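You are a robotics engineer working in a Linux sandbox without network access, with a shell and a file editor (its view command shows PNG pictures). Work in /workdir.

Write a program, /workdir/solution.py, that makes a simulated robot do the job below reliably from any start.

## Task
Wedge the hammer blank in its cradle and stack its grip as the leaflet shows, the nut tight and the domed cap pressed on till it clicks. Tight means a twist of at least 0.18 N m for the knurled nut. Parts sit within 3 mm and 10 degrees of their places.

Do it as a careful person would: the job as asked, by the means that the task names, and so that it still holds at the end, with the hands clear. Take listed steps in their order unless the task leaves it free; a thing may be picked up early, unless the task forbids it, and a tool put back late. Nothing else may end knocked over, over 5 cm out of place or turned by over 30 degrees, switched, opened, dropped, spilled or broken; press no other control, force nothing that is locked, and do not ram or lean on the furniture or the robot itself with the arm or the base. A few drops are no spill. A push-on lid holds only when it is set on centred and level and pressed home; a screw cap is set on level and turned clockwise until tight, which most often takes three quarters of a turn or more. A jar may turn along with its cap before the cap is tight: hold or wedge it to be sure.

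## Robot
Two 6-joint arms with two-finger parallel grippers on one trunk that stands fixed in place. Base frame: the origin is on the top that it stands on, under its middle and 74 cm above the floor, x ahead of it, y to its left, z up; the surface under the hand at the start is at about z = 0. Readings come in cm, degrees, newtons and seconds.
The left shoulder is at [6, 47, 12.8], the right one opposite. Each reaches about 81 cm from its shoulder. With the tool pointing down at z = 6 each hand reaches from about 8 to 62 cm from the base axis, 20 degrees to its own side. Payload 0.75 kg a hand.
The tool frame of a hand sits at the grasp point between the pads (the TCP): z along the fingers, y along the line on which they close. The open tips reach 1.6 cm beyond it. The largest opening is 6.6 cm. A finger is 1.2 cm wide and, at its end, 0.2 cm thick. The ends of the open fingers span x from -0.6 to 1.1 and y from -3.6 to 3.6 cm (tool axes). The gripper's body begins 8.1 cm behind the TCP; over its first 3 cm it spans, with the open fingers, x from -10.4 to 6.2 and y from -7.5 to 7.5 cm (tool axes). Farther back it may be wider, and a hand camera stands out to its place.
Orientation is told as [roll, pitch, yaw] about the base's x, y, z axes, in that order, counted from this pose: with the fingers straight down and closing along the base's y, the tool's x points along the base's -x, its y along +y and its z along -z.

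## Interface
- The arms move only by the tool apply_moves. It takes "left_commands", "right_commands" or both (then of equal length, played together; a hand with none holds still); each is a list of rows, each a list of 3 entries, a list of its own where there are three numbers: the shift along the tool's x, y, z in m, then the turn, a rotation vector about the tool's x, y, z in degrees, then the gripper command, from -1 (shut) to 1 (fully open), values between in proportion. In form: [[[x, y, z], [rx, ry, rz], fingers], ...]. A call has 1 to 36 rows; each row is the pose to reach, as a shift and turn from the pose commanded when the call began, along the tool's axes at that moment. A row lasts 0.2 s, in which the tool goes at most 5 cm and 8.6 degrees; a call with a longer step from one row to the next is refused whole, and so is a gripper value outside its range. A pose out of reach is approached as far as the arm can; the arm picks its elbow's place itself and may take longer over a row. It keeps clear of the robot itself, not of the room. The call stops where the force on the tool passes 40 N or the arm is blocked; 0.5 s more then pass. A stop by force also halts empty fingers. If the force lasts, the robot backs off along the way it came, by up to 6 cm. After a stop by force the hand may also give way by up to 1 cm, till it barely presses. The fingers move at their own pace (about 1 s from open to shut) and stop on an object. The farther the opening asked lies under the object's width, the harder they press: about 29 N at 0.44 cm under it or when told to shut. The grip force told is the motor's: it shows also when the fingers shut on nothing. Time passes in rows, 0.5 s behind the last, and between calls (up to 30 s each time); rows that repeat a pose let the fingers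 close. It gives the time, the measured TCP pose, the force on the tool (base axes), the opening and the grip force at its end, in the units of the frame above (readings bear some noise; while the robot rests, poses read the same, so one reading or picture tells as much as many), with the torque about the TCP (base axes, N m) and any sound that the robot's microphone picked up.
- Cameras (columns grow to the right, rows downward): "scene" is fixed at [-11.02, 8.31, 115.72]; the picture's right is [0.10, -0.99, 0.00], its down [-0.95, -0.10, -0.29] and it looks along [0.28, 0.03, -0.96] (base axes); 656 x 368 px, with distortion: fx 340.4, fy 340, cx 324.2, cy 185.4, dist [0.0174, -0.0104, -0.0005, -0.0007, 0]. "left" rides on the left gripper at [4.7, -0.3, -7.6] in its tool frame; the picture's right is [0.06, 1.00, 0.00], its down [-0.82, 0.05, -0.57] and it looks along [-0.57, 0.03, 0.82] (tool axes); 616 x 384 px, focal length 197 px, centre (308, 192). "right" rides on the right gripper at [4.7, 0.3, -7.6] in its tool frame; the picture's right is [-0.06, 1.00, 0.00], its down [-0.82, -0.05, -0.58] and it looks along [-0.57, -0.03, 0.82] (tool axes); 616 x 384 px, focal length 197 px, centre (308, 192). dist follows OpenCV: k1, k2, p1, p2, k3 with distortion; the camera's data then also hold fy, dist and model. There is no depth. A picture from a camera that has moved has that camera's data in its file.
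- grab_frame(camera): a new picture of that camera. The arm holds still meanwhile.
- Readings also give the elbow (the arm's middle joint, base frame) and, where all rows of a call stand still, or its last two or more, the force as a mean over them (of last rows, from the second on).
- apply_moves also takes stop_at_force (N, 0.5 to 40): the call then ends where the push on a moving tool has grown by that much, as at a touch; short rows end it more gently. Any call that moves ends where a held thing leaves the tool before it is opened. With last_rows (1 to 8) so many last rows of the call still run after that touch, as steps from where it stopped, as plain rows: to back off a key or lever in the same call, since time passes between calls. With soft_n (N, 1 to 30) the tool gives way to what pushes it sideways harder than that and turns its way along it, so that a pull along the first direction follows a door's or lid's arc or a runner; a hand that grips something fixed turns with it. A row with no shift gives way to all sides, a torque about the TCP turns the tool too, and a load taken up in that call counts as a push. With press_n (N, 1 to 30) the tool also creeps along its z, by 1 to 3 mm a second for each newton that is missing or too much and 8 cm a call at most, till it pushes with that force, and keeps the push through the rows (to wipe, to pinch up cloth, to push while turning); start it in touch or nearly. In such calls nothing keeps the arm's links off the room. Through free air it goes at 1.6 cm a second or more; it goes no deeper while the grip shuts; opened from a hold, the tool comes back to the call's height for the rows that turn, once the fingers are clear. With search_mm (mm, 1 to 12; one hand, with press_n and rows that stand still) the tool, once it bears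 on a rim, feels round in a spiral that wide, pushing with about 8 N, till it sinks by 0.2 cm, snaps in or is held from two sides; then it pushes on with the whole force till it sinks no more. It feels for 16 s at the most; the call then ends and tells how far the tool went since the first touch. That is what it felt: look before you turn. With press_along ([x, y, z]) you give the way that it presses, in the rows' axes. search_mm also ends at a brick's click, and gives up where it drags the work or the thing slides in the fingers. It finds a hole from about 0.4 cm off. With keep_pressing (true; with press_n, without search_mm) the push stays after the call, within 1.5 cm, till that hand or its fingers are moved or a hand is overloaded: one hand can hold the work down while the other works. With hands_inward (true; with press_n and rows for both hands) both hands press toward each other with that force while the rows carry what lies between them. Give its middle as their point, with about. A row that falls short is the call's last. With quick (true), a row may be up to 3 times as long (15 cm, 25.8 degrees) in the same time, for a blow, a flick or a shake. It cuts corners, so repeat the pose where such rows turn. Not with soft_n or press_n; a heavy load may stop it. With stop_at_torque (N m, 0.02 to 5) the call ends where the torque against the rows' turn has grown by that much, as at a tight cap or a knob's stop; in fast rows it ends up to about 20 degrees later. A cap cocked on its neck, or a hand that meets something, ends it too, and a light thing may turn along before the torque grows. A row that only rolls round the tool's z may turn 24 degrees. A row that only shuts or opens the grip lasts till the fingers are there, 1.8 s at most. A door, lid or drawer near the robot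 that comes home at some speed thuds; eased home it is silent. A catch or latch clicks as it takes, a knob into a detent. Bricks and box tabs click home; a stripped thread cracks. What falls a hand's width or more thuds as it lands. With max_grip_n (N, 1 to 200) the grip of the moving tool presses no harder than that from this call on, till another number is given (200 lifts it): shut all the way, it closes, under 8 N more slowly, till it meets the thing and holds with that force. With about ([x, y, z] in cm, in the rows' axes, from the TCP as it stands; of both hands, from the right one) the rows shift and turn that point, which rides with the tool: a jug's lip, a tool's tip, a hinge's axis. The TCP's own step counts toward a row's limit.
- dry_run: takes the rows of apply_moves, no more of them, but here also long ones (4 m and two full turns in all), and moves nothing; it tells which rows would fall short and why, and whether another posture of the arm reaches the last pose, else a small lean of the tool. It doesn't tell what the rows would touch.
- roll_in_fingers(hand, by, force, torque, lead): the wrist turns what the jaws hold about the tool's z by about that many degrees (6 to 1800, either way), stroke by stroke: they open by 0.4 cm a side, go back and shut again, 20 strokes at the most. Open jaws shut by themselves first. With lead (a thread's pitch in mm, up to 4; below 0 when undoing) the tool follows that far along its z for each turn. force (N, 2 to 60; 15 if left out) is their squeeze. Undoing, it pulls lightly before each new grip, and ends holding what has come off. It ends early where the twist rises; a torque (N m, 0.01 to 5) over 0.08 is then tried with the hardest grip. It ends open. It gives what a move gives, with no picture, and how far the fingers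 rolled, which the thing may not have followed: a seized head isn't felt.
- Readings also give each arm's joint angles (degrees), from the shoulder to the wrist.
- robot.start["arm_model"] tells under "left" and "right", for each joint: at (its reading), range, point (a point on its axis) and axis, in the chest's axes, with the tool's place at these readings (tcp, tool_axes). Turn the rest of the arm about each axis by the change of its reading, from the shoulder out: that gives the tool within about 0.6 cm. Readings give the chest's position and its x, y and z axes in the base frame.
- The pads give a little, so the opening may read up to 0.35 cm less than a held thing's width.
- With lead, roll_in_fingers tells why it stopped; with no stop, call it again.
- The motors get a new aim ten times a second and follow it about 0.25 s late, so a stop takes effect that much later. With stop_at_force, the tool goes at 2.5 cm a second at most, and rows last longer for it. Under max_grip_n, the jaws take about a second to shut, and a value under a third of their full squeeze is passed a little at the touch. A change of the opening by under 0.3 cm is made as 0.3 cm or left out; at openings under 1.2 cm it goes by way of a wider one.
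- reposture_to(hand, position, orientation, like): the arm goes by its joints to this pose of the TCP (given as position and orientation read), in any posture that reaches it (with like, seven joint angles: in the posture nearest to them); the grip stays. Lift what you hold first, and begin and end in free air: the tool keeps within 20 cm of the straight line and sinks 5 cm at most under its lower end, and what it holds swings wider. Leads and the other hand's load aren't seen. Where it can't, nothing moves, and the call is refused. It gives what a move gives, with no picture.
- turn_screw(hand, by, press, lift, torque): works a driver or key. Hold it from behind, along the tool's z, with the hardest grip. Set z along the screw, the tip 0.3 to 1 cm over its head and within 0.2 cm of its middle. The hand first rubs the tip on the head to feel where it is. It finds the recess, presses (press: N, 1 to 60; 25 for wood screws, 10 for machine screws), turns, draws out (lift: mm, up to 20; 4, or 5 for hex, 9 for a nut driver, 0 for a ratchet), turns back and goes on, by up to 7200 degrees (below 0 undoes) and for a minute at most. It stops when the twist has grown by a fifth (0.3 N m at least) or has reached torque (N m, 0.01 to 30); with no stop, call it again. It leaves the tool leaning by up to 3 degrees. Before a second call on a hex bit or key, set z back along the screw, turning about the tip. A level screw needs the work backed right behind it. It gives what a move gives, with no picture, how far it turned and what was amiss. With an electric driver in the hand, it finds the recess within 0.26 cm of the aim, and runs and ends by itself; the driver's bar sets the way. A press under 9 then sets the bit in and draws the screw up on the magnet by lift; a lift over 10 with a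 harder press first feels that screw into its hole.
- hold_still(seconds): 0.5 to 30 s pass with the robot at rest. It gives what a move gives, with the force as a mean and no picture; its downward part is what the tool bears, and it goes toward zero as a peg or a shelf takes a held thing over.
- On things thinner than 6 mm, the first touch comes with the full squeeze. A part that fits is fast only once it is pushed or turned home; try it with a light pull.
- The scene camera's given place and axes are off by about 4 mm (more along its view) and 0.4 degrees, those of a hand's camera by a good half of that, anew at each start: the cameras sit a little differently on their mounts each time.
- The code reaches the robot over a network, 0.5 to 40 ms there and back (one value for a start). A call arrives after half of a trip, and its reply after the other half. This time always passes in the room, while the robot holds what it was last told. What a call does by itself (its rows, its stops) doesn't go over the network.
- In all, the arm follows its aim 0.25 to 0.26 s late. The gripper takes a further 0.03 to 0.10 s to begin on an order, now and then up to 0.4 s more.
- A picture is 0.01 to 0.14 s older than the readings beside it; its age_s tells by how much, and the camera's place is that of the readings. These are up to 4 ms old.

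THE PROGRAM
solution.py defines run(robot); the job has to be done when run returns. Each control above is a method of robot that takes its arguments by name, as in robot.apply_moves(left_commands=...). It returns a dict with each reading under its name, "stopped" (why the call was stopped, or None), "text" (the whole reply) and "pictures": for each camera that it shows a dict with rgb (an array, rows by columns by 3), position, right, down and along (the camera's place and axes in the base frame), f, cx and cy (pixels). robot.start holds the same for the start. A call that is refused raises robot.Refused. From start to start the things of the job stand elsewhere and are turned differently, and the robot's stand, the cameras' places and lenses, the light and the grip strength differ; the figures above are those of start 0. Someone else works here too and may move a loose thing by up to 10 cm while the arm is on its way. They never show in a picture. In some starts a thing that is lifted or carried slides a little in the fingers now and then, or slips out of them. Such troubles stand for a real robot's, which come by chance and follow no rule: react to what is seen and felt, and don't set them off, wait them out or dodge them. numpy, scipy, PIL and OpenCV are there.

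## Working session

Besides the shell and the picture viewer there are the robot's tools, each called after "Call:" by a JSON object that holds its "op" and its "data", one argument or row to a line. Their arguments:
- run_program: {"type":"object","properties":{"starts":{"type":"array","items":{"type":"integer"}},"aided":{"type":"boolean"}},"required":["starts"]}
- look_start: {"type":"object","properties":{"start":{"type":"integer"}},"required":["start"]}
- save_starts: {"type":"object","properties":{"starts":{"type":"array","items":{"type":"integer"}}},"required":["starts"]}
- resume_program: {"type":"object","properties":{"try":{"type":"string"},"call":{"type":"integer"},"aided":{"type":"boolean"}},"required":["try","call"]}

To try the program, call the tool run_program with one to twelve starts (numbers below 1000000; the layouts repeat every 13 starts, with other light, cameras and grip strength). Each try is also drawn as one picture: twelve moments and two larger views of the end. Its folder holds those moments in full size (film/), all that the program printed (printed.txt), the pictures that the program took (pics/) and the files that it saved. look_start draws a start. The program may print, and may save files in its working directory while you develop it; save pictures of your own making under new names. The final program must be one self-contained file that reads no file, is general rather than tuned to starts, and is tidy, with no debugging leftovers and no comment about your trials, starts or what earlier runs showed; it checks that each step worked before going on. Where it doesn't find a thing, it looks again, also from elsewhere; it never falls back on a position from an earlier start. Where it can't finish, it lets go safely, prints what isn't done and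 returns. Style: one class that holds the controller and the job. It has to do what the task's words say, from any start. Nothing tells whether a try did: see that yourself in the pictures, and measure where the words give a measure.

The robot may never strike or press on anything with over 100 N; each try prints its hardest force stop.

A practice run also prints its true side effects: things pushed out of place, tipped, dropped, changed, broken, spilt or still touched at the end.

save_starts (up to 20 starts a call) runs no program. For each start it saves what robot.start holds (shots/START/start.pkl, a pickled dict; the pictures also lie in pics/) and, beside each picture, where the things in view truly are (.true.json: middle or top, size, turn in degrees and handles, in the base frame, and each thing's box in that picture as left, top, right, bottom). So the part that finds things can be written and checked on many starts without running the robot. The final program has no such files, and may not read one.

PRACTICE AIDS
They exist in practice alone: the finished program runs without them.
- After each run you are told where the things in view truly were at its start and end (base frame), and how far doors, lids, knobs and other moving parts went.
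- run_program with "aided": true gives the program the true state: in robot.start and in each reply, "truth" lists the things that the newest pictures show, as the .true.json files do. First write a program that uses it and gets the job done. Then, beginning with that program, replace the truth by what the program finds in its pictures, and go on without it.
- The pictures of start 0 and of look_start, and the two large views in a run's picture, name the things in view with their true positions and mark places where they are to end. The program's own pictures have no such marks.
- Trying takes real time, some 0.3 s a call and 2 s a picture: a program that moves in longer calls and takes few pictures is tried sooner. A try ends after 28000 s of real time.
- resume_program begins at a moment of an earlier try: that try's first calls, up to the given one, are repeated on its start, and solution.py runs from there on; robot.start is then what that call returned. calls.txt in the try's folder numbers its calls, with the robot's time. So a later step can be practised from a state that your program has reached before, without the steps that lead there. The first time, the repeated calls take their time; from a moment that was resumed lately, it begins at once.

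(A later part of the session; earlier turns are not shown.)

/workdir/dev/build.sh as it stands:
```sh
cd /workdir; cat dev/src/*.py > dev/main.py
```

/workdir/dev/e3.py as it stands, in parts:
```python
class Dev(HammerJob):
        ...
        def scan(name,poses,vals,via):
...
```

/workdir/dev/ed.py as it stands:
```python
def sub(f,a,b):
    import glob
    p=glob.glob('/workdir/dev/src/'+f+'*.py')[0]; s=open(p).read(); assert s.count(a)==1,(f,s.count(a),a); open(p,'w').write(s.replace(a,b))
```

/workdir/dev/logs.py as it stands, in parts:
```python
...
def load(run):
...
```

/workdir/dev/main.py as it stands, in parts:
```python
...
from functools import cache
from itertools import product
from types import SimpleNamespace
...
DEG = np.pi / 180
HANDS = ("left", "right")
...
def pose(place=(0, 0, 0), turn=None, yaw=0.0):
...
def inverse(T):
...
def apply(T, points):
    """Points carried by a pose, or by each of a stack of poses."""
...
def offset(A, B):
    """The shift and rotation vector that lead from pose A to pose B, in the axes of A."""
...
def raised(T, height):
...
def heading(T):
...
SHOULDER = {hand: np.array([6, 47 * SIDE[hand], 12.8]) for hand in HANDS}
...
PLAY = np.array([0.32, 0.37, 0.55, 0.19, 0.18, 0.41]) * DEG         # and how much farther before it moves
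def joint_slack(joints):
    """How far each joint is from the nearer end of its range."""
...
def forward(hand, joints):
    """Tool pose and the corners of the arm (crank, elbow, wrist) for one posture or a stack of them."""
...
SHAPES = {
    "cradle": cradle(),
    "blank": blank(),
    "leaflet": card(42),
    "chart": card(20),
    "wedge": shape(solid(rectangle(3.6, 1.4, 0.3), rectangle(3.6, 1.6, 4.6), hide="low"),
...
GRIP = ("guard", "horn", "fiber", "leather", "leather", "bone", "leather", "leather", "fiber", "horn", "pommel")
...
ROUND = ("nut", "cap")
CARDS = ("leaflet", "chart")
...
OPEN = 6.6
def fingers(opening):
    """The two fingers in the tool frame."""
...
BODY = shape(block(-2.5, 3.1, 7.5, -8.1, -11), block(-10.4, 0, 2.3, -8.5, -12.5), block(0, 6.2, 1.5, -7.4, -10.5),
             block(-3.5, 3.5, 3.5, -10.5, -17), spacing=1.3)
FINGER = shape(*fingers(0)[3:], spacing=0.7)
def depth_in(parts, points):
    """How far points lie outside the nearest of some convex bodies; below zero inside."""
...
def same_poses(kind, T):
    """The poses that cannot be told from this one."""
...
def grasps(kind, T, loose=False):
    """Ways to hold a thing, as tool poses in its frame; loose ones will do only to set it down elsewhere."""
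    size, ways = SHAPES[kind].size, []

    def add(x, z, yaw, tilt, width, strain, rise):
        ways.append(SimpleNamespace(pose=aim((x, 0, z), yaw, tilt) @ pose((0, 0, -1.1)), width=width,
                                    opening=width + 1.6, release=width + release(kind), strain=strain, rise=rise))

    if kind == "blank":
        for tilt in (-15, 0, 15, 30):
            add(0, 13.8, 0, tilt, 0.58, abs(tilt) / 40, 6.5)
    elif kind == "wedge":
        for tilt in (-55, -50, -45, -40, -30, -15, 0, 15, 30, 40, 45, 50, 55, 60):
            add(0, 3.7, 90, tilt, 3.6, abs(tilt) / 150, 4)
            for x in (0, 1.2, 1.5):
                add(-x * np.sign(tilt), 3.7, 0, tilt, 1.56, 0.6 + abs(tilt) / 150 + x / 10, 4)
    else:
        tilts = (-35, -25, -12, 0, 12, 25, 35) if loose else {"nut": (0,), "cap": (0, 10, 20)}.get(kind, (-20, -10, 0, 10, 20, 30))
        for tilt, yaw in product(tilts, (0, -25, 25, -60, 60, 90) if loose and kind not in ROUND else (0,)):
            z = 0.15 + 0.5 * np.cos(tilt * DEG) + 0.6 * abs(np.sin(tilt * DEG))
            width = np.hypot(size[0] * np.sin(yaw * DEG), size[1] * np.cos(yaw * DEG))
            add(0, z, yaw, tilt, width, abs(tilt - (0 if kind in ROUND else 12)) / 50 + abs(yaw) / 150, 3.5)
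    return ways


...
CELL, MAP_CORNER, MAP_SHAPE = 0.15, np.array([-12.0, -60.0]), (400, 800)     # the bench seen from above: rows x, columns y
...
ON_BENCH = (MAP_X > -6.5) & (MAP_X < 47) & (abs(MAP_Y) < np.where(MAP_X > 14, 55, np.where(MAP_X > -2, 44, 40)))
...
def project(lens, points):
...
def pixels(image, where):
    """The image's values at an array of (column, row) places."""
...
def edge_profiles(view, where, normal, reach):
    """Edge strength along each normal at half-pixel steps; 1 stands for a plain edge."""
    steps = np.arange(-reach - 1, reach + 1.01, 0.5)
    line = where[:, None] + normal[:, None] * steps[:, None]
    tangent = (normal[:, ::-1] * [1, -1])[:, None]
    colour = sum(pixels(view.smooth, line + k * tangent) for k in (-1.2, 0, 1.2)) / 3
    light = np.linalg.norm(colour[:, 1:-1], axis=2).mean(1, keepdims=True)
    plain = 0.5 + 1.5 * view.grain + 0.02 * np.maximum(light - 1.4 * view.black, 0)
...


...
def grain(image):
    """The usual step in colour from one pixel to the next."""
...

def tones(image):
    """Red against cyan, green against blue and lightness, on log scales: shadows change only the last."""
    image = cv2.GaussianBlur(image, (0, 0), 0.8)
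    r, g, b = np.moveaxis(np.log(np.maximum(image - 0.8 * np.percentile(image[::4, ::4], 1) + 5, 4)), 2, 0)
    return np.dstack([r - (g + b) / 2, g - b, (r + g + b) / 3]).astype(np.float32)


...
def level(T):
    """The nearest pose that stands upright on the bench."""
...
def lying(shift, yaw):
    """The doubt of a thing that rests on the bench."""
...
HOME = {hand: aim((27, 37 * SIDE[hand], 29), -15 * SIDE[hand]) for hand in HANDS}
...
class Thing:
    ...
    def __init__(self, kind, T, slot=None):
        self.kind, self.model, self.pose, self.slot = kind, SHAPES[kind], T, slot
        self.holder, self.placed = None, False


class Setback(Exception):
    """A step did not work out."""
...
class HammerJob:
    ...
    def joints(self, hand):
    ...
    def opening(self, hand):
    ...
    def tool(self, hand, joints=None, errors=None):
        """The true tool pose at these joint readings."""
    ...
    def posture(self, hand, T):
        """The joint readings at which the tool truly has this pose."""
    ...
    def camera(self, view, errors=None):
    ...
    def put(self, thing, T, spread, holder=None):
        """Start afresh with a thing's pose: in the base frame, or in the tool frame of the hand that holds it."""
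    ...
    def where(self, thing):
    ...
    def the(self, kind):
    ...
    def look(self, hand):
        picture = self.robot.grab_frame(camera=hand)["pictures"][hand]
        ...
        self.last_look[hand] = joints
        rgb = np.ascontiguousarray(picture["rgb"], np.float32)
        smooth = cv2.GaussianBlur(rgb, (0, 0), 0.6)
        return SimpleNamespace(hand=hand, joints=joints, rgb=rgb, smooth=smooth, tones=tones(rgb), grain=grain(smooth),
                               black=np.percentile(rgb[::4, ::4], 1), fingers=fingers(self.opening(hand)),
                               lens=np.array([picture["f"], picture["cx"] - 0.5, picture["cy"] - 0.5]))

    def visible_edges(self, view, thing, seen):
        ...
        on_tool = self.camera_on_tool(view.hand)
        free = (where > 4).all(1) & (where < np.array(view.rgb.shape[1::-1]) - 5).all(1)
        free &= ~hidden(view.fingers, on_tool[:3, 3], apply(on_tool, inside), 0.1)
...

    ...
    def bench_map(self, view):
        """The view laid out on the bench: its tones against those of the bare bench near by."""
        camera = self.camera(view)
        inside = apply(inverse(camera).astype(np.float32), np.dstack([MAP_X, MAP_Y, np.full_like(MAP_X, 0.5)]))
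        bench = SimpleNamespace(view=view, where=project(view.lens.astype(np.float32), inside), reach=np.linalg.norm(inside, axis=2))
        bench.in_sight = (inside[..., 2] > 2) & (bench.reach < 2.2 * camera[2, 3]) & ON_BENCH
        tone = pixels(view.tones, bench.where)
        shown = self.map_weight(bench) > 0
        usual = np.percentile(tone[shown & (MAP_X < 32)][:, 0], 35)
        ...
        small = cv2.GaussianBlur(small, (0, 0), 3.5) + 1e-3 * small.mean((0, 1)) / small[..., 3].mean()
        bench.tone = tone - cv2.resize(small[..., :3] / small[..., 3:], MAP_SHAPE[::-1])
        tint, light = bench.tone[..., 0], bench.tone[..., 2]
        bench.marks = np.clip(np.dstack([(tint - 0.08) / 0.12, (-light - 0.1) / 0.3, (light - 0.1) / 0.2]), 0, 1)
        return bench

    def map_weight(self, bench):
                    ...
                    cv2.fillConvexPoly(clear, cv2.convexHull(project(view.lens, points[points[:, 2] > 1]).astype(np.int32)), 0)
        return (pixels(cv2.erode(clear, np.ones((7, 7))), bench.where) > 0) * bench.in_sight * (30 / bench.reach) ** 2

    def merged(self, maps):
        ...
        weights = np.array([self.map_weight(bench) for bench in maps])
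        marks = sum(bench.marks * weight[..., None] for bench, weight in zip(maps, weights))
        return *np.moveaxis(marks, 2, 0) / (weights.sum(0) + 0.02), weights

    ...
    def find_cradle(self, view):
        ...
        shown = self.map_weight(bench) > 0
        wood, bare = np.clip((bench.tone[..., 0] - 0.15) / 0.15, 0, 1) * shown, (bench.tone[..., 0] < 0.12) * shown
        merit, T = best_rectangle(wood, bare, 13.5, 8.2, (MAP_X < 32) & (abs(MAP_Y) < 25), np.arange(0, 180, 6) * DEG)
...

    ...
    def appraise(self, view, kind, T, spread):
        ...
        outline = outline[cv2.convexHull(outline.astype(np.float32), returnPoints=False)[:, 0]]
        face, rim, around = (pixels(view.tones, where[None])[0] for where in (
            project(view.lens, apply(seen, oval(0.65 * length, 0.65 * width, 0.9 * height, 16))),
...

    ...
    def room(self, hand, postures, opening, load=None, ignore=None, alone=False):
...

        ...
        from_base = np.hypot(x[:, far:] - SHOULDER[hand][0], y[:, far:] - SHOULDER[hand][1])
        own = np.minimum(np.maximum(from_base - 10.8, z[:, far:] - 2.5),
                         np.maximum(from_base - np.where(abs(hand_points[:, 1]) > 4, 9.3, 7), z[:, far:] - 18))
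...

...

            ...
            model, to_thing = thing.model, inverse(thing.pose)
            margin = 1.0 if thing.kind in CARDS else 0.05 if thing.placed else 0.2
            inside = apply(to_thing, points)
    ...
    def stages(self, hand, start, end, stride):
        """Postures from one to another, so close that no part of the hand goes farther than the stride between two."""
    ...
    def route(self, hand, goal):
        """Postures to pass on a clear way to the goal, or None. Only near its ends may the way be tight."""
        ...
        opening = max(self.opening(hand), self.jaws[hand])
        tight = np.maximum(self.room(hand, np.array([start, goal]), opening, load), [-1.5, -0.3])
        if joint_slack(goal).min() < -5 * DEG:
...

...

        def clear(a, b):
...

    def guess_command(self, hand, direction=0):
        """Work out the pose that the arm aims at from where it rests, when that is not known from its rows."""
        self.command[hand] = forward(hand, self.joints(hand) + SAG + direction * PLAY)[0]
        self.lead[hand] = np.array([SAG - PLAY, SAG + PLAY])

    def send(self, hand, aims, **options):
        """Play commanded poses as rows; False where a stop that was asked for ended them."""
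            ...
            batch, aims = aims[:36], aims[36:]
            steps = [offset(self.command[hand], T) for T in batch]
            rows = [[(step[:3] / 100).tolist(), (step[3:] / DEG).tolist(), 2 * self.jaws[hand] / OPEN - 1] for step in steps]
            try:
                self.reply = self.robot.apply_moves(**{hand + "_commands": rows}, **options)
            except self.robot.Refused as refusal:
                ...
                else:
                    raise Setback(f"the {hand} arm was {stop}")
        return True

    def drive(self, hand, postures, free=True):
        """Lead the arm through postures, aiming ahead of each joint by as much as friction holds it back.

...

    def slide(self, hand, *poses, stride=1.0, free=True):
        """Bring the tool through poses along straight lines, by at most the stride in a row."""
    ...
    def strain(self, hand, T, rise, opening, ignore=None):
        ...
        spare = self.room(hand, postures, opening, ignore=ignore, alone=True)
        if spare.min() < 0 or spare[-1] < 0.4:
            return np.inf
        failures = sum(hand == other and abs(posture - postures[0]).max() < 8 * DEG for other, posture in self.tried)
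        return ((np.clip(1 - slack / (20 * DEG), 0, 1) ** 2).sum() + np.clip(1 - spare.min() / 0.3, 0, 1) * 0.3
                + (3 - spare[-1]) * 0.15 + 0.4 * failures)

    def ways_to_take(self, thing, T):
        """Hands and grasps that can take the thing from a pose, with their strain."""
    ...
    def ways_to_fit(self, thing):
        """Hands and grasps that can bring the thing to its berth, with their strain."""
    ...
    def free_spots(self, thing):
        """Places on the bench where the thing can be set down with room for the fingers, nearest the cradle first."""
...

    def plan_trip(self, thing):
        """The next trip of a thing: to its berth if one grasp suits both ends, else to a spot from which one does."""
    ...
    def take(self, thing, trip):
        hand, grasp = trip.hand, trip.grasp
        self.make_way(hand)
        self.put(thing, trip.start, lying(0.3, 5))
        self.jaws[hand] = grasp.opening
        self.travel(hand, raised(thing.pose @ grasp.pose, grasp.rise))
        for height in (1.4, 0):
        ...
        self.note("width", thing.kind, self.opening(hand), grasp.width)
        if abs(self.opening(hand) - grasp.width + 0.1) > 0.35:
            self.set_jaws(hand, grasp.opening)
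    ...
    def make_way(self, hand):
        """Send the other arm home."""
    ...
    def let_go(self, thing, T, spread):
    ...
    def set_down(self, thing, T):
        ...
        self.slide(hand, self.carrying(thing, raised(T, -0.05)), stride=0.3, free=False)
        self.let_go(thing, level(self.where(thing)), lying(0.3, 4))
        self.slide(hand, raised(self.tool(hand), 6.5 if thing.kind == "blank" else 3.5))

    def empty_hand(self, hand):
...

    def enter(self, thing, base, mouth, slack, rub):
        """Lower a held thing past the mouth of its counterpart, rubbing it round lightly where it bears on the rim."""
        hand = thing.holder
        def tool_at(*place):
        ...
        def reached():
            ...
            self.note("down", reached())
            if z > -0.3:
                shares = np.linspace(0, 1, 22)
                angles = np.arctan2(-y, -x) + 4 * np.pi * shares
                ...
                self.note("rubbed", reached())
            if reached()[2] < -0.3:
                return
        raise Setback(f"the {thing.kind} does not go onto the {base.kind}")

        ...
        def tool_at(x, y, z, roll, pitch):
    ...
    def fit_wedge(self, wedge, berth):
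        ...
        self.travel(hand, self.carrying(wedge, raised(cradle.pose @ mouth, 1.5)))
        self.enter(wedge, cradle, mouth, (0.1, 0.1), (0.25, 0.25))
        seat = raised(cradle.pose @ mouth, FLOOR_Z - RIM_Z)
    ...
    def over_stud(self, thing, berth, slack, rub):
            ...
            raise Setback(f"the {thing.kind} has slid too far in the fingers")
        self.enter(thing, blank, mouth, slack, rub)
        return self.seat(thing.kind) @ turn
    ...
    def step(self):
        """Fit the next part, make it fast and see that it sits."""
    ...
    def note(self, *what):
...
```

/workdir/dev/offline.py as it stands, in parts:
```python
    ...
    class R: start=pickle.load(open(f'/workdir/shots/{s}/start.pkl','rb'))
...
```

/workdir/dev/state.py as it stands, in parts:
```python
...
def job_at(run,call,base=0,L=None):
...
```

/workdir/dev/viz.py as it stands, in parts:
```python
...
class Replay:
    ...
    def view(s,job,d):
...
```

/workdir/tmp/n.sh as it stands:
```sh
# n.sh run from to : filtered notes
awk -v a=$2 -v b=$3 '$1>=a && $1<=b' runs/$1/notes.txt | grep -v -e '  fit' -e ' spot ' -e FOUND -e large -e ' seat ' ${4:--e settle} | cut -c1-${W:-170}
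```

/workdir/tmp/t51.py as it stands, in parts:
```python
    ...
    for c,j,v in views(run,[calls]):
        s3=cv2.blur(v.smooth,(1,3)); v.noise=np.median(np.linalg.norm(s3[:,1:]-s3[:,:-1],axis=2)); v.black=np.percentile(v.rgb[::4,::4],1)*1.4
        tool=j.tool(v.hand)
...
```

View /workdir/tmp/a.png

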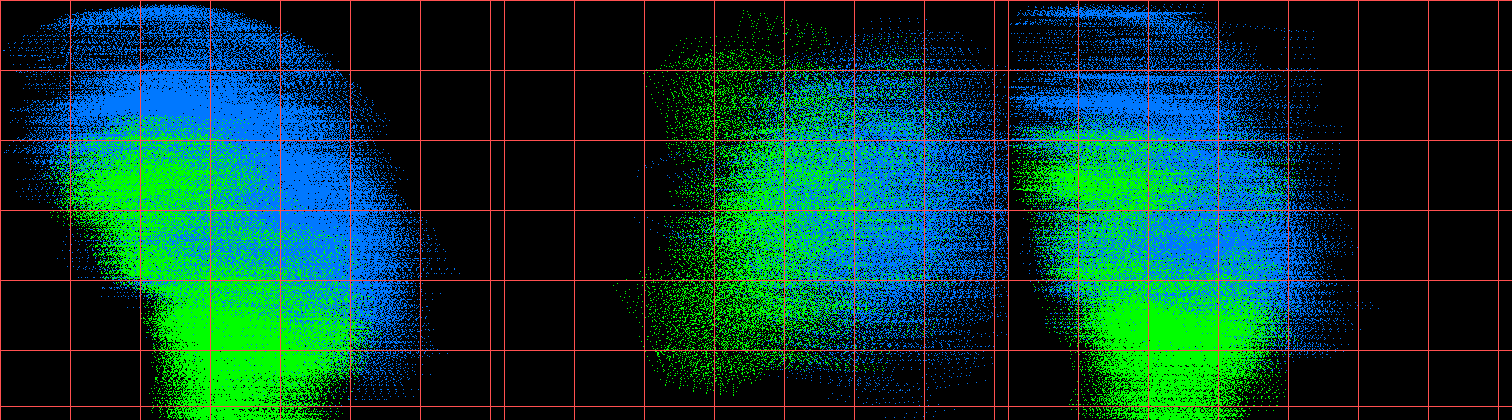

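```bash
cd /workdir && cat > tmp/t59.py <<'E'
import sys,re;sys.path.insert(0,'dev')
from offline import *
from scipy.optimize import minimize
D=pickle.load(open('tmp/scan.pkl','rb'))
def parts(op):
    f=FINGER.cloud+[0,op/2,0]; B=BODY.cloud
    return np.r_[f,f*[1,-1,1],B]
nf=2*len(FINGER.cloud); body=np.arange(len(parts(0)))>=nf; rail=abs(parts(0)[:,1])>4
for post in (0,1):
    X=[];B=[];bd=[]
    for h,p,op,P,k,why in D:
        if k<=0 or p!=post: continue
        hit=k<26 and 'body' in why
        q=(P[k-1]+P[k])/2 if hit else P[k-1]
        if joint_slack(q).min()<0: continue
        T,(crank,_,_)=forward(h,q); c=np.zeros(3) if post else SHOULDER[h]*[1,1,0]
        X.append(apply(T,parts(op))-c); B.append([SHOULDER[h]+(crank-SHOULDER[h])*s-c for s in (.4,.6)]); bd.append(hit)
    X=np.array(X);B=np.array(B);bd=np.array(bd); r=np.hypot(X[...,0],X[...,1]); z=X[...,2]; ball=np.linalg.norm(X[:,:,None]-B[:,None],axis=3).min(2)
    def room(p):
        pad=body*p[0]+rail*p[1]
        d=np.minimum(np.maximum(r-p[2],z-p[3]),np.maximum(r-p[4],z-p[5]))
        if not post: d=np.minimum(d,ball-p[6])
        return (d-pad).min(1)
    def loss(p):
        d=room(p); e=np.where(bd,d,np.minimum(d,0)); return np.mean(np.log1p((e/.4)**2)*np.where(e>0,2,1))
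    best=None;R=np.random.default_rng(0)
    for t in range(12):
        p0=np.array([.3,0,5.3,5,3.4,10,4] if post else [.3,0,10.8,8,7,15,4])+R.normal(0,.7,7)*[.3,.3,.5,1,1,1,1]
        o=minimize(loss,p0,method='Powell',options=dict(maxiter=6))
        if best is None or o.fun<best.fun: best=o
    print(post,len(X),best.fun,best.x,np.percentile(room(best.x)[bd],(0,5,25,50,75,95,100)),np.sort(room(best.x)[~bd])[:5])
E
python tmp/t59.py
```

```text
0 141 1.193181316761272 [-0.07  3.42 10.96  7.1   6.46 11.73  7.43] [-3.25 -2.09 -0.92 -0.42  0.14  0.93  2.05] [-1.43 -0.78 -0.24  0.13  0.17]
1 82 1.7284934511946868 [-0.24 -0.51  6.53  4.17  4.77 10.49  4.28] [-2.45 -1.47 -0.54 -0.13  0.18  1.57  7.56] [-0.92 -0.19 -0.15 -0.13]
```

```bash
cd /workdir && cat > tmp/t60.py <<'E'
import sys,glob;sys.path.insert(0,'dev')
from state import *
for r in sorted(glob.glob('runs/028_*')):
    r=r.split('/')[1]
    try: L=load(r)
    except Exception: continue
    o=[(c,len(next(v for k,v in kw.items() if 'commands' in k)),re.search(r'can: (.*)',o['text']).group(1)[:60]) for c,(n,kw,o,ex) in enumerate(L) if 'out of reach' in o.get('text','')] if (re:=__import__('re')) else 0
    k=set(k for n,kw,o,ex in L for k in o if not k.startswith(('left_','right_','chest','stopped','left j','right j')) and 'out of reach' not in k)-{'text','time','truth','pictures','heard','arm_model'}
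    print(r,len(o),o[:2],k)
E
python tmp/t60.py | cut -c1-330; for a in "43 300 307" "58 235 242" "62 202 209" "48 278 284" "51 108 138" "39 305 324" "46 335 355"; do set -- $a; echo "== $1"; W=130 sh tmp/n.sh 028_start$1 $2 $3 | grep -v -e recogn -e CHECKP | tail -7; done
```

```text
028_start39 0 [] {'taken'}
028_start41 0 [] {'taken'}
028_start42 6 [(240, 7, "row 2 (row 2: the arm would meet the robot's body; short by "), (241, 6, "row 1 (row 1: the arm would meet the robot's body; short by ")] {'head pan, tilt', 'taken'}
028_start43 0 [] {'taken'}
028_start46 0 [] {'taken'}
028_start47 7 [(70, 18, "row 13 (row 13: the arm would meet the robot's body; short b"), (72, 8, "row 1 (row 1: the arm would meet the robot's body; short by ")] {'hardest press of base, trunk or arm so far', 'stops so far', 'the right upper arm leant on something, up to 23 N', 'the right upper arm leant on something, up to 63 N
028_start48 21 [(311, 13, "row 10 (row 10: the arm would meet the robot's body; short b"), (313, 8, "row 2 (row 2: the arm would meet the robot's body; short by ")] {'taken'}
028_start50 0 [] {'taken'}
028_start51 0 [] {'taken'}
028_start58 0 [] {'taken'}
028_start62 0 [] {'taken'}
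== 43
300 658s ready [0.04 0.06 0.3 ]
301 660s down [-0.27 -0.01 -0.51]
302 663s lowered 0.32
303 665s lowered 0.44
306 668s confirm fiber True [0.08 0.02 0.1 ] [([18.0, 2.9, 8.5], -89.0, [3.2, 2.6, 0.8]), ([18.0, 3.0, 14.9], 90.0, [3.2, 2.6, 0.8
306 668s trip horn right True 0.64
306 668s SETBACK the left arm has no clear way
== 58
236 504s ready [0.09 0.06 0.24]
237 506s down [-0.2  -0.03 -0.38]
238 509s lowered 0.08
241 513s confirm leather True [ 0.01 -0.01  0.05] [([20.3, 33.2, 0.6], -92.0, [3.4, 2.7, 1.1]), ([18.0, -2.0, 9.4], -89.0, [3.4, 2
241 513s trip leather left True 0.86
241 513s SETBACK the right arm has no clear way
== 62
202 447s ready [-0.07  0.26  0.25]
203 450s down [-0.26  0.01  0.05]
204 455s rubbed [-0.04  0.06 -0.75]
205 459s lowered 0.21
208 462s confirm leather True [-0.01  0.03  0.1 ] [([15.6, 30.6, 0.6], -119.0, [3.4, 2.7, 1.1]), ([1.7, -15.6, 0.6], -71.0, [3.4, 
208 462s trip leather right True 0.60
208 462s SETBACK the left arm has no clear way
== 48
278 634s ready [0.04 0.1  0.25]
279 637s down [-0.03 -0.03 -0.51]
280 640s lowered -0.03
283 644s confirm leather True [0.02 0.01 0.04] [([17.9, 8.1, 12.8], -90.0, [3.4, 2.7, 1.1]), ([17.9, 8.1, 9.4], -88.0, [3.4, 2.7, 
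283 644s trip fiber left False 2.28
283 644s SETBACK the right arm has no clear way
== 51
111 262s trip guard right False 2.17
111 262s SETBACK the right arm has no clear way
137 340s trip guard left False 2.17
137 340s SETBACK the left arm has no clear way
== 39
306 641s confirm pommel True [-0.01  0.01  0.01] [([18.0, 8.0, 16.7], -90.0, [4.0, 3.2, 1.0])]
306 641s trip nut left True 0.81
314 657s width nut 2.55 2.64
321 668s ready [ 0.   -0.05  0.31]
322 670s down [-0.16 -0.05 -0.35]
323 672s lowered 1.60
323 672s SETBACK the nut sticks on the stud
== 46
337 710s trip nut right True 1.36
343 731s width nut 2.52 2.64
352 745s ready [ 0.04 -0.22  0.42]
353 747s down [-0.02  0.1  -0.31]
354 749s lowered 1.77
354 749s SETBACK the nut sticks on the stud
```

```bash
cd /workdir && cat > tmp/t61.py <<'E'
import sys;sys.path.insert(0,'dev')
from state import *
for run,c,h in (('028_start43',306,'left'),('028_start58',241,'right'),('028_start62',208,'left'),('028_start48',283,'right')):
    j=job_at(run,c); j.jaws[h]=j.opening(h); q=j.joints(h); g=j.posture(h,HOME[h])
    print(run,(q/DEG).round(),j.tool(h)[:3,3],'room',j.room(h,np.array([q,g]),j.opening(h)),j.opening(h))
    print('  up',j.room(h,np.array([j.posture(h,raised(j.tool(h),z)) for z in range(0,12)]),j.opening(h)))
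    W=j.stages(h,q,g,1.5); print('  direct',j.room(h,W,j.opening(h))[:14]); print('  ',j.route(h,g))
E
python tmp/t61.py; cat > tmp/t62.py <<'E'
import glob,re,sys,collections
R=collections.defaultdict(list)
for f in sorted(glob.glob('runs/%s_*/notes.txt'%sys.argv[1])):
    s=''
    for l in open(f):
        w=l.split()
        if len(w)<3: continue
        if w[2]=='trip': kind=w[3]; s=''
        if w[2] in('down','rubbed'): s+=' %s%.2f'%(w[2][0],float(re.findall(r'-?[\d.]+',l)[-1]))
        if w[2]=='lowered': s+=' L'+w[3]
        if w[2] in('confirm','SETBACK','stroke') and s: R[kind if kind in('nut','cap','wedge','blank') else 'ring'].append(s); s=''
for k in R:
    if k=='ring': print(k,len(R[k]),'rubbed',sum('r' in s for s in R[k]),'redo',[s for s in R[k] if s.count('d')>1],[s for s in R[k] if float(s.split('L')[-1])>.45])
    else: print(k,'|'.join(R[k]))
E
python tmp/t62.py 028
```

```text
028_start43 [ -70.    8.   85.   -9.   74. -159.] [18.48  3.18 21.03] room [1.25 3.  ] 3.29
  up [1.25 1.28 1.6  2.56 3.   3.   3.   3.   3.   3.   3.   3.  ]
  direct [1.25 0.47 0.69 1.81 2.98 3.   3.   3.   3.   3.   3.   3.   3.   3.  ]
   None
028_start58 [ 73.   9.  83.   5.  71. 165.] [18.25 -2.44 21.34] room [1.33 2.91] 3.38
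  up [1.33 1.33 1.78 2.74 3.   3.   3.   3.   3.   3.   3.   3.  ]
  direct [1.33 0.65 0.92 1.81 2.99 3.   3.   3.   3.   3.   3.   3.   3.   3.  ]
   None
028_start62 [-74.  24.  61.  -1.  89.  15.] [18.69 -1.76 21.19] room [1.3 3. ] 3.37
  up [1.3  1.31 1.94 2.8  3.   3.   3.   3.   3.   3.   3.   3.  ]
  direct [1.3  0.63 1.08 1.79 2.59 3.   3.   3.   3.   3.   3.   3.   3.   3.  ]
   [array([-1.29,  0.33,  0.65, -0.03,  2.04,  0.24]), array([-0.45, -0.38,  1.75,  0.03,  1.84, -0.21])]
028_start48 [ 75.  29.  53.   7.  81. 162.] [18.26  7.3  21.4 ] room [1.36 3.  ] 3.5
  up [1.36 1.36 1.86 2.81 3.   3.   3.   3.   3.   3.   3.   3.  ]
  direct [1.36 0.77 1.16 1.92 2.97 3.   3.   3.   3.   3.   3.   3.   3.   3.  ]
   None
blank  L0.24| L0.68| L0.12| L0.21| L0.23| L0.26| L0.29| L0.41| L0.34| L0.25| L0.29
wedge  d-0.72 L0.94| d-0.52 L1.24| d-0.48 L1.21| d-0.65 L1.10| d-0.41 L1.29| d-0.58 L1.17| d-0.06 r-0.55 L1.11| d0.05 r-0.86 L1.24| d-0.32 L1.20| d-0.39 L1.16
ring 74 rubbed 10 redo [' d-0.05 r-0.12 d-0.60 L0.33 L0.16', ' d-0.08 r-0.06 d-0.72 L0.13'] [' d-0.45 L0.40 L0.50', ' d-0.70 L0.69 L0.63', ' d-0.40 L0.70 L0.58', ' d-0.49 L0.74 L0.79 L0.88', ' d-0.66 L0.78 L0.83 L0.86', ' d-0.51 L0.60 L0.64', ' d-0.39 L0.81 L0.59', ' d-0.49 L0.67 L0.60', ' d-0.45 L0.76 L0.66', ' d-0.47 L0.30 L0.51', ' d-0.39 L0.58 L0.55', ' d-0.47 L0.51 L0.47', ' d-0.86 L0.35 L0.52', ' d-0.31 L0.43 L0.54']
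nut  d-0.35 L1.60| d-0.23 r-0.67 L0.13| d-0.62 L0.10| d-0.29 r-0.71 L0.11| d-0.31 L1.77| d-0.36 L0.20| d-0.28 r-0.12 d-0.28 r-0.27 d-0.28 r-0.47 L0.16| d-0.28 r-0.35 L0.11
cap  d-0.03 r-0.50 L0.88 L1.46| d-0.11 r-0.87 L0.80 L1.41| d-0.47 L0.92 L1.49| d-0.40 L0.77 L1.35| d-0.09 r-0.34 L0.92 L1.22| d-0.44 L0.70
```

```bash
cd /workdir && grep -e FOUND -e large runs/028_start41/notes.txt | head -5 | cut -c1-200; cat > tmp/t63.py <<'E'
import sys;sys.path.insert(0,'dev')
from state import *
j=job_at('028_start41',70); w=j.the('wedge'); print([(t.kind,t.pose[:2,3],round(heading(t.pose)/DEG)) for t in j.things[:5]])
for h in HANDS: print(j.tool(h)[:3,3])
F=j.ways_to_fit(w); print(len(F),[(f.hand,f.grasp.width,round(f.strain,2)) for f in F[:6]])
print(len(j.ways_to_take(w,w.pose)))
for h,T,g in product(HANDS,same_poses('wedge',w.pose),grasps('wedge',w.pose,True)):
    P=np.array([j.posture(h,raised(T@g.pose,z)) for z in np.linspace(0,4,4)]); sl=joint_slack(P).min()/DEG; r=j.room(h,P,g.opening,ignore=w,alone=True)
    if sl>-3 and r.min()>-1: print(h,g.width,(T@g.pose)[:3,2],round(sl),r)
E
python tmp/t63.py | head -30
```

```text
27 59s large leaflet 0.94 []
27 59s large chart 0.94 []
27 59s large blank 0.81 [np.float64(0.36582498354020265), np.float64(0.812276781960789)]
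27 59s FOUND cradle(18.1,3.0) leaflet(35.5,17.9) chart(30.7,-21.6) blank(26.0,16.5) wedge(33.9,-8.0) guard(8.9,-33.2) horn(0.3,10.4) fiber(20.1,-19.2) leather(17.6,19.6) leather(26.3,30.7) bone(10.2,3
85 181s FOUND cradle(18.1,3.0) leaflet(35.5,17.9) chart(30.7,-21.6) blank*(18.1,3.0) wedge(33.9,-7.9) guard(8.9,-33.2) horn(0.3,10.5) fiber(20.0,-19.1) leather(8.8,-19.9) leather(2.7,-17.7) bone(10.2,
[('cradle', array([18.06,  3.06]), -90), ('leaflet', array([35.48, 17.92]), 3), ('chart', array([ 30.73, -21.58]), -10), ('blank', array([18.11,  3.02]), -90), ('wedge', array([33.91, -7.94]), 91)]
[27.08 36.91 29.38]
[  8.03 -19.94  26.22]
18 [('left', 3.6, np.float64(0.53)), ('left', 3.6, np.float64(0.61)), ('right', 3.6, np.float64(0.77)), ('left', 3.6, np.float64(0.78)), ('right', 3.6, np.float64(1.14)), ('right', 3.6, np.float64(1.6))]
0
right 3.6 [ 0.82  0.01 -0.57] 39 [-0.17 -0.08  0.05  0.2 ]
right 3.6 [ 0.77  0.01 -0.64] 40 [-0.24 -0.06  0.11  0.21]
right 3.6 [ 0.71  0.01 -0.71] 40 [-0.3  -0.04  0.06  0.22]
right 3.6 [ 0.64  0.01 -0.77] 39 [-0.28 -0.03 -0.02  0.22]
right 3.6 [ 0.5   0.01 -0.87] 39 [-0.37 -0.23 -0.    0.23]
right 3.6 [ 0.26  0.   -0.97] 41 [-0.55 -0.35 -0.16  0.04]
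right 1.56 [ 0.  0. -1.] 36 [-0.5  -0.27  0.07  0.24]
right 1.56 [ 0.  0. -1.] 36 [-0.5  -0.27  0.07  0.24]
right 1.56 [ 0.  0. -1.] 36 [-0.5  -0.27  0.07  0.24]
right 3.6 [ 0.26  0.   -0.97] 41 [-0.56 -0.35 -0.14  0.07]
right 3.6 [ 0.5   0.01 -0.87] 39 [-0.29 -0.17 -0.04  0.22]
right 3.6 [ 0.64  0.01 -0.77] 39 [-0.35 -0.07  0.05  0.21]
right 3.6 [ 0.71  0.01 -0.71] 40 [-0.23 -0.09  0.14  0.2 ]
right 3.6 [ 0.77  0.01 -0.64] 40 [-0.2  -0.1   0.08  0.19]
right 3.6 [ 0.82  0.01 -0.57] 39 [-0.26 -0.12  0.05  0.19]
right 3.6 [ 0.87  0.01 -0.5 ] 36 [-0.25 -0.06  0.06  0.21]
```

```bash
cd /workdir && cat >> tmp/t63.py <<'E'
print('---')
for g in grasps('wedge',w.pose,True):
  for T in same_poses('wedge',w.pose):
    G=T@g.pose
    if g.width>3 and G[0,2]>.6:
        f=FINGER.cloud+[0,g.opening/2,0]; H=np.r_[BODY.cloud,f,f*[1,-1,1]]; X=apply(G,H)
        print(G[:3,2],[(t.kind,round(float(d.min()),2),H[d.argmin()].round(1),X[d.argmin()].round(1)) for t in j.things if t is not w for d in [depth_in(t.model.solids,apply(inverse(t.pose),X))] if d.min()<2])
E
python tmp/t63.py | sed -n '/---/,$p' | head -4 | sed 's/array//g'; python dev/pics.py 028_start41 2 1.3 all 9 11
```

```text
---
[ 0.82  0.01 -0.57] [('cradle', 0.8, ([-10.4,  -2.3,  -8.5]), ([20.1, -5.8,  0.7])), ('chart', 0.83, ([-0.8,  3.2,  0.5]), ([ 33. , -11.1,   3.3]))]
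[ 0.77  0.01 -0.64] [('cradle', 1.8, ([-10.4,  -2.3,  -8.5]), ([19.8, -5.8,  1.9])), ('chart', 0.76, ([ 1. ,  3.3, -0. ]), ([ 33.7, -11.3,   5.2]))]
[ 0.71  0.01 -0.71] [('chart', 0.7, ([ 1. ,  3.3, -0. ]), ([ 33.8, -11.3,   5.2]))]
```

View /workdir/tmp/a.png

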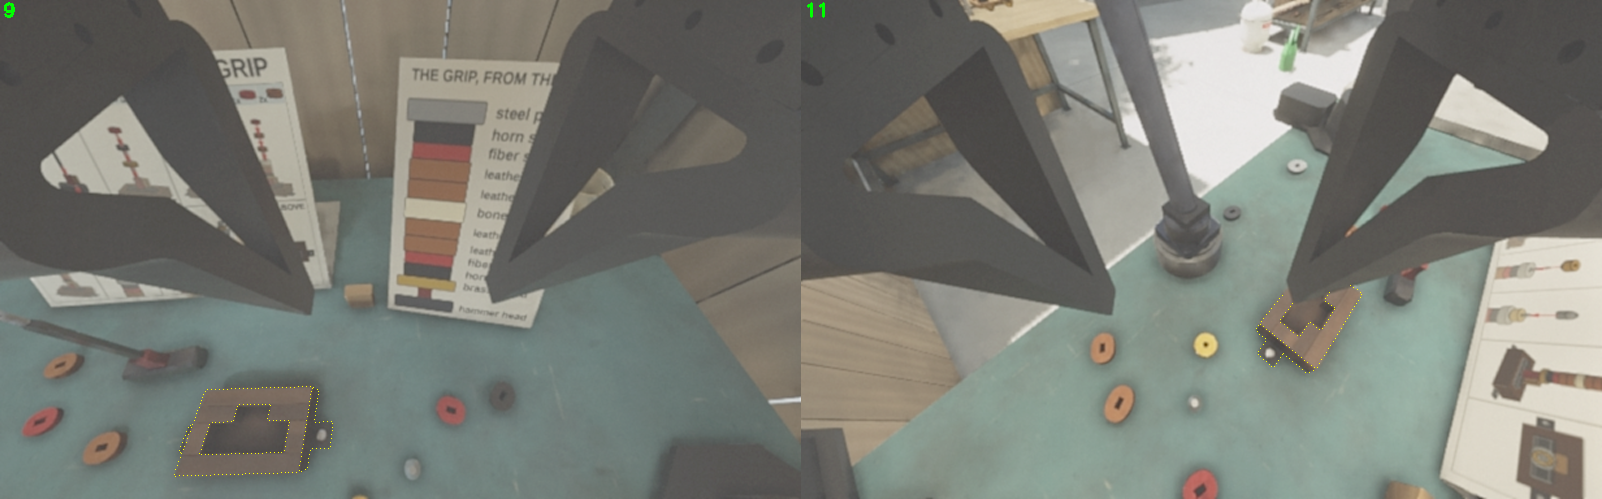

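```bash
cd /workdir && cp -r dev/src tmp/src_028 && python - <<'E'
import sys; sys.path.insert(0,'/workdir/dev')
from ed import sub
# ---- memory
sub('b_','''def tones(image):
    """Red against cyan, green against blue and lightness, on log scales: shadows change only the last."""
    image = cv2.GaussianBlur(image, (0, 0), 0.8)
    r, g, b = np.moveaxis(np.log(np.maximum(image - 0.8 * np.percentile(image[::4, ::4], 1) + 5, 4)), 2, 0)
    return np.dstack([r - (g + b) / 2, g - b, (r + g + b) / 3]).astype(np.float32)
''','''def tones(view, where):
    """Red against cyan, green against blue and lightness, on log scales: shadows change only the last."""
    r, g, b = np.moveaxis(np.log(np.maximum(pixels(view.image, where) - 0.8 * view.black + 5, 4)), 2, 0)
    return np.dstack([r - (g + b) / 2, g - b, (r + g + b) / 3])
''')
sub('b_','pixels(view.smooth, line','pixels(view.image, line')
sub('c_','''        rgb = np.ascontiguousarray(picture["rgb"], np.float32)
        smooth = cv2.GaussianBlur(rgb, (0, 0), 0.6)
        return SimpleNamespace(hand=hand, joints=joints, rgb=rgb, smooth=smooth, tones=tones(rgb), grain=grain(smooth),
                               black=np.percentile(rgb[::4, ::4], 1), fingers=fingers(self.opening(hand)),
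                               lens=np.array([picture["f"], picture["cx"] - 0.5, picture["cy"] - 0.5]))''','''        image = cv2.GaussianBlur(np.ascontiguousarray(picture["rgb"], np.float32), (0, 0), 0.6)
        return SimpleNamespace(hand=hand, joints=joints, image=image, grain=grain(image), black=float(np.percentile(image[::4, ::4], 1)),
                               lens=np.array([picture["f"], picture["cx"] - 0.5, picture["cy"] - 0.5]), fingers=fingers(self.opening(hand)))''')
sub('c_','view.rgb.shape','view.image.shape')
sub('d_','view.rgb.shape','view.image.shape')
sub('d_','''        """The view laid out on the bench: its tones against those of the bare bench near by."""''','''        """The view laid out on the bench: where it is tinted, darkened, lit or wood-red against the bare bench near by."""''')
sub('d_','''        bench = SimpleNamespace(view=view, where=project(view.lens.astype(np.float32), inside), reach=np.linalg.norm(inside, axis=2))
        bench.in_sight = (inside[..., 2] > 2) & (bench.reach < 2.2 * camera[2, 3]) & ON_BENCH
        tone = pixels(view.tones, bench.where)
''','''        where, reach = project(view.lens.astype(np.float32), inside), np.linalg.norm(inside, axis=2)
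        sight = ((inside[..., 2] > 2) & (reach < 2.2 * camera[2, 3]) & ON_BENCH) * (30 / reach) ** 2
        bench = SimpleNamespace(view=view, where=np.clip(where, -1, 2000).round().astype(np.int16), sight=sight.astype(np.float16))
        tone = tones(view, where)
''')
sub('d_','''        bench.tone = tone - cv2.resize(small[..., :3] / small[..., 3:], MAP_SHAPE[::-1])
        tint, light = bench.tone[..., 0], bench.tone[..., 2]
        bench.marks = np.clip(np.dstack([(tint - 0.08) / 0.12, (-light - 0.1) / 0.3, (light - 0.1) / 0.2]), 0, 1)
''','''        tint, _, light = np.moveaxis(tone - cv2.resize(small[..., :3] / small[..., 3:], MAP_SHAPE[::-1]), 2, 0)
        marks = [(tint - 0.08) / 0.12, (-light - 0.1) / 0.3, (light - 0.1) / 0.2, (tint - 0.15) / 0.15]
        bench.marks = (255 * np.clip(marks, 0, 1)).astype(np.uint8)
''')
sub('d_','''> 0) * bench.in_sight * (30 / bench.reach) ** 2''','''> 0) * bench.sight.astype(np.float32)''')
sub('d_','''        marks = sum(bench.marks * weight[..., None] for bench, weight in zip(maps, weights))
        return *np.moveaxis(marks, 2, 0) / (weights.sum(0) + 0.02), weights''','''        marks = sum(bench.marks[:3] * weight for bench, weight in zip(maps, weights)) / 255
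        return *marks / (weights.sum(0) + 0.02), weights''')
sub('d_','''np.clip((bench.tone[..., 0] - 0.15) / 0.15, 0, 1) * shown, (bench.tone[..., 0] < 0.12) * shown''','''bench.marks[3] / 255 * shown, (bench.marks[0] < 85) * shown''')
sub('d_','(pixels(view.tones, where[None])[0] for','(tones(view, where[None])[0] for')
# ---- clearance
sub('e_','''np.maximum(from_base - 10.8, z[:, far:] - 2.5)''','''np.maximum(from_base - 10.8, z[:, far:] - 7)''')
sub('e_','margin = 1.0 if thing.kind in CARDS','margin = 0.6 if thing.kind in CARDS')
sub('e_','''np.maximum(self.room(hand, np.array([start, goal]), opening, load), [-1.5, -0.3])''','''np.clip(self.room(hand, np.array([start, goal]), opening, load), [-2.5, -0.6], 0.6)''')
sub('e_','''    def guess_command(self, hand, direction=0):''','''    def guess_command(self, hand):''')
sub('e_','SAG + direction * PLAY)[0]','SAG)[0]')
sub('e_','''    def send(self, hand, aims, **options):''','''    def rows(self, hand, aims):
        steps = [offset(self.command[hand], T) for T in aims]
        return {hand + "_commands": [[(step[:3] / 100).tolist(), (step[3:] / DEG).tolist(), 2 * self.jaws[hand] / OPEN - 1] for step in steps]}

    def send(self, hand, aims, **options):''')
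sub('e_','''            steps = [offset(self.command[hand], T) for T in batch]
            rows = [[(step[:3] / 100).tolist(), (step[3:] / DEG).tolist(), 2 * self.jaws[hand] / OPEN - 1] for step in steps]
''','')
sub('e_','**{hand + "_commands": rows}, **options','**self.rows(hand, batch), **options')
sub('e_','''                    raise Setback(f"the {hand} arm was {stop}")
''','''                    raise Setback(f"the {hand} arm was {stop}")
            elif "out of reach" in self.reply["text"]:
                self.guess_command(hand)
                raise Setback(f"the {hand} arm does not reach its aim")
''')
sub('e_','''    def slide(self, hand, *poses''','''    def can_come_down(self, hand, T, rise):
        """Whether there is a way to a point over a tool pose and down to it that the robot itself also finds clear."""
        way = self.route(hand, self.posture(hand, raised(T, rise)))
        if way is None:
            return False
        way = [self.joints(hand), *way, self.posture(hand, raised(T, -0.2))]
        postures = np.concatenate([np.linspace(a, b, 36 // len(way) + 1)[1:] for a, b in zip(way, way[1:])])
        try:
            return "short" not in self.robot.dry_run(**self.rows(hand, forward(hand, postures)[0]))["text"]
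        except self.robot.Refused:
            return True

    def slide(self, hand, *poses''')
# ---- grasps
sub('a_','''        tilts = (-35, -25, -12, 0, 12, 25, 35) if loose else''','''        tilts = (-45, -35, -25, -12, 0, 12, 25, 35, 45, 55) if loose else''')
sub('a_','''(0, -25, 25, -60, 60, 90) if loose''','''range(-75, 91, 15) if loose''')
sub('a_','abs(yaw) / 150, 3.5)','min(abs(yaw), 120 - abs(yaw)) / 100, 3.5)')
sub('f_','''        if spare.min() < 0 or spare[-1] < 0.4:
            return np.inf
''','''        squeeze = max(-spare.min(), 0.4 - spare[-1], 0)
        if squeeze > 0.5:
            return np.inf
''')
sub('f_','''+ (3 - spare[-1]) * 0.15 + 0.4 * failures)''','''+ (3 - spare[-1]) * 0.15 + 0.4 * failures + (squeeze > 0) + 8 * squeeze)''')
s=open('dev/src/f_plan.py').read(); a=s.index('    def plan_trip')
s=s[:a]+'''    def direct_trips(self, thing, fits):
        """Trips to the berth with one grasp that suits both ends, the easiest first."""
        trips = []
        for way, start in product(fits[:60], same_poses(thing.kind, thing.pose)):
            if (start @ way.grasp.pose)[2, 2] < -0.3:
                strain = self.strain(way.hand, start @ way.grasp.pose, way.grasp.rise, way.grasp.opening, thing)
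                turn = np.linalg.norm(np.subtract(*(self.posture(way.hand, T @ way.grasp.pose) for T in (start, way.berth))))
                trips.append(SimpleNamespace(hand=way.hand, grasp=way.grasp, start=start, end=way.berth, last=True,
                                             strain=way.strain + strain + 0.1 * turn))
        return sorted((trip for trip in trips if np.isfinite(trip.strain)), key=lambda trip: trip.strain)

    def detours(self, thing, fits):
        """Trips to a spot on the bench from which one grasp suits the rest of the way, the easiest to begin first."""
        rests = []
        for way, spot, turn in product(fits[:4], self.free_spots(thing)[::2][:40], (0, -30, 30)):
            rest = pose(spot, yaw=heading(way.berth) + turn * DEG)
            strain = way.strain + self.strain(way.hand, rest @ way.grasp.pose, way.grasp.rise, way.grasp.opening, thing)
            rests += [(strain, end) for end in same_poses(thing.kind, rest)[::6 if thing.kind in ROUND else 1]]
        rests = sorted(rests, key=lambda rest: rest[0])[:160]
        for way in self.ways_to_take(thing, thing.pose)[:40]:
            strains = [strain + 0.3 * self.strain(way.hand, end @ way.grasp.pose, 4, way.grasp.release, thing) for strain, end in rests]
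            if np.isfinite(min(strains, default=np.inf)):
                yield SimpleNamespace(hand=way.hand, grasp=way.grasp, start=way.start, end=rests[np.argmin(strains)][1], last=False,
                                      strain=way.strain + min(strains))

    def plan_trip(self, thing):
        """The next trip of a thing: to its berth if that is easy, else by way of the bench."""
        fits = self.ways_to_fit(thing)
        direct = self.direct_trips(thing, fits)
        easy = sum(trip.strain < (6 if thing.rested else 3) for trip in direct)
        for trip in chain(direct[:easy][:12], self.detours(thing, fits), direct[easy:][:12]):
            self.make_way(trip.hand)
            self.jaws[trip.hand] = trip.grasp.opening
            if self.can_come_down(trip.hand, trip.start @ trip.grasp.pose, trip.grasp.rise):
                return trip
        raise Setback(f"no grasp brings the {thing.kind} to its place")

'''
open('dev/src/f_plan.py','w').write(s)
sub('a_','from itertools import product','from itertools import chain, product')
sub('c_','self.holder, self.placed = None, False','self.holder, self.placed, self.rested = None, False, False')
sub('g_','''        self.make_way(hand)
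        self.put(thing, trip.start, lying(0.3, 5))
        self.jaws[hand] = grasp.opening
''','''        self.put(thing, trip.start, lying(0.3, 5))
''')
sub('g_','''        self.let_go(thing, level(self.where(thing)), lying(0.3, 4))
''','''        self.let_go(thing, level(self.where(thing)), lying(0.3, 4))
        thing.rested = True
''')
sub('g_','''        if abs(self.opening(hand) - grasp.width + 0.1) > 0.35:''','''        if not (SHAPES[thing.kind].size[1] if thing.kind in GRIP else grasp.width) - 0.45 < self.opening(hand) < grasp.width + 0.25:''')
# ---- entering
sub('h_','''    def enter(self, thing, base, mouth, slack, rub):
        """Lower a held thing past the mouth of its counterpart, rubbing it round lightly where it bears on the rim."""''','''    def enter(self, thing, base, mouth, depth, slack, rub):
        """Lower a held thing so far past the mouth of its counterpart, rubbing it round lightly where it bears on the rim."""''')
sub('h_','''            if z > -0.3:
''','''            if z > -0.33:
''')
sub('h_','''            if reached()[2] < -0.3:
                return
''','''            if reached()[2] < -0.2:
                self.slide(hand, tool_at(0, 0, -depth), stride=0.3, free=False)
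                self.note("deep", reached())
                if reached()[2] < 0.35 - depth:
                    return
''')
sub('h_','mouth, (0.1, 0.1), (0.25, 0.25))','mouth, 0.65, (0.1, 0.1), (0.25, 0.25))')
sub('h_','self.enter(thing, blank, mouth, slack, rub)','self.enter(thing, blank, mouth, 0.75 if thing.kind == "cap" else 1, slack, rub)')
E
sed -i 's/view\.rgb/view.image/g; s/v\.rgb/v.image/g; s/v\.smooth/v.image/g' dev/viz.py dev/zoom.py; sh dev/build.sh; grep -n "rgb" dev/*.py | grep -v -e main.py -e harness -e '^dev/e' | cut -c1-150;  (/usr/bin/time -f %MkB python tmp/t34.py 0 1 2 3 4 5 6 > tmp/o1.txt 2>&1 & python tmp/t34.py 7 8 9 10 11 12 > tmp/o2.txt 2>&1; wait); grep -h -v -e start tmp/o1.txt tmp/o2.txt | sed 's/array//g' | cut -c1-160
```

```text
dev/ba.py:11:        S=np.array([cv2.GaussianBlur(d['pic']['rgb'],(3,3),0).max(2) for d in L if d['cam']==h])
dev/logs.py:6:    o=dict(o); o['pictures']={c:dict(p,rgb=cv2.imdecode(p['rgb'],1)) for c,p in o.get('pictures',{}).items()}; return o
bash: line 342: /usr/bin/time: No such file or directory
    
    junk 41,-50 0.10 3.3ca | 41,-47 0.09 3.1ca | 16,5 0.06 3.7ho
    hor 0.22 5.9/1.7
    junk 42,-46 0.10 3.3ca | 41,-50 0.10 3.8ca | 2,-37 0.09 4.3ca | 16,-9 0.07 3.5ho
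    
    junk 38,-41 0.11 3.0ca | 37,-44 0.09 3.1ca
    
    junk 42,-50 0.10 3.1ca | 16,-9 0.09 3.6ho
    bon 0.22 7.0/0.8gu | gua 0.17 6.5/0.5po
    junk 16,43 0.10 3.3ca
    lea 0.32 5.9/2.6 | bon 0.23 5.7/-0.1gu | gua 0.14 5.8/-0.0po
    junk 
```

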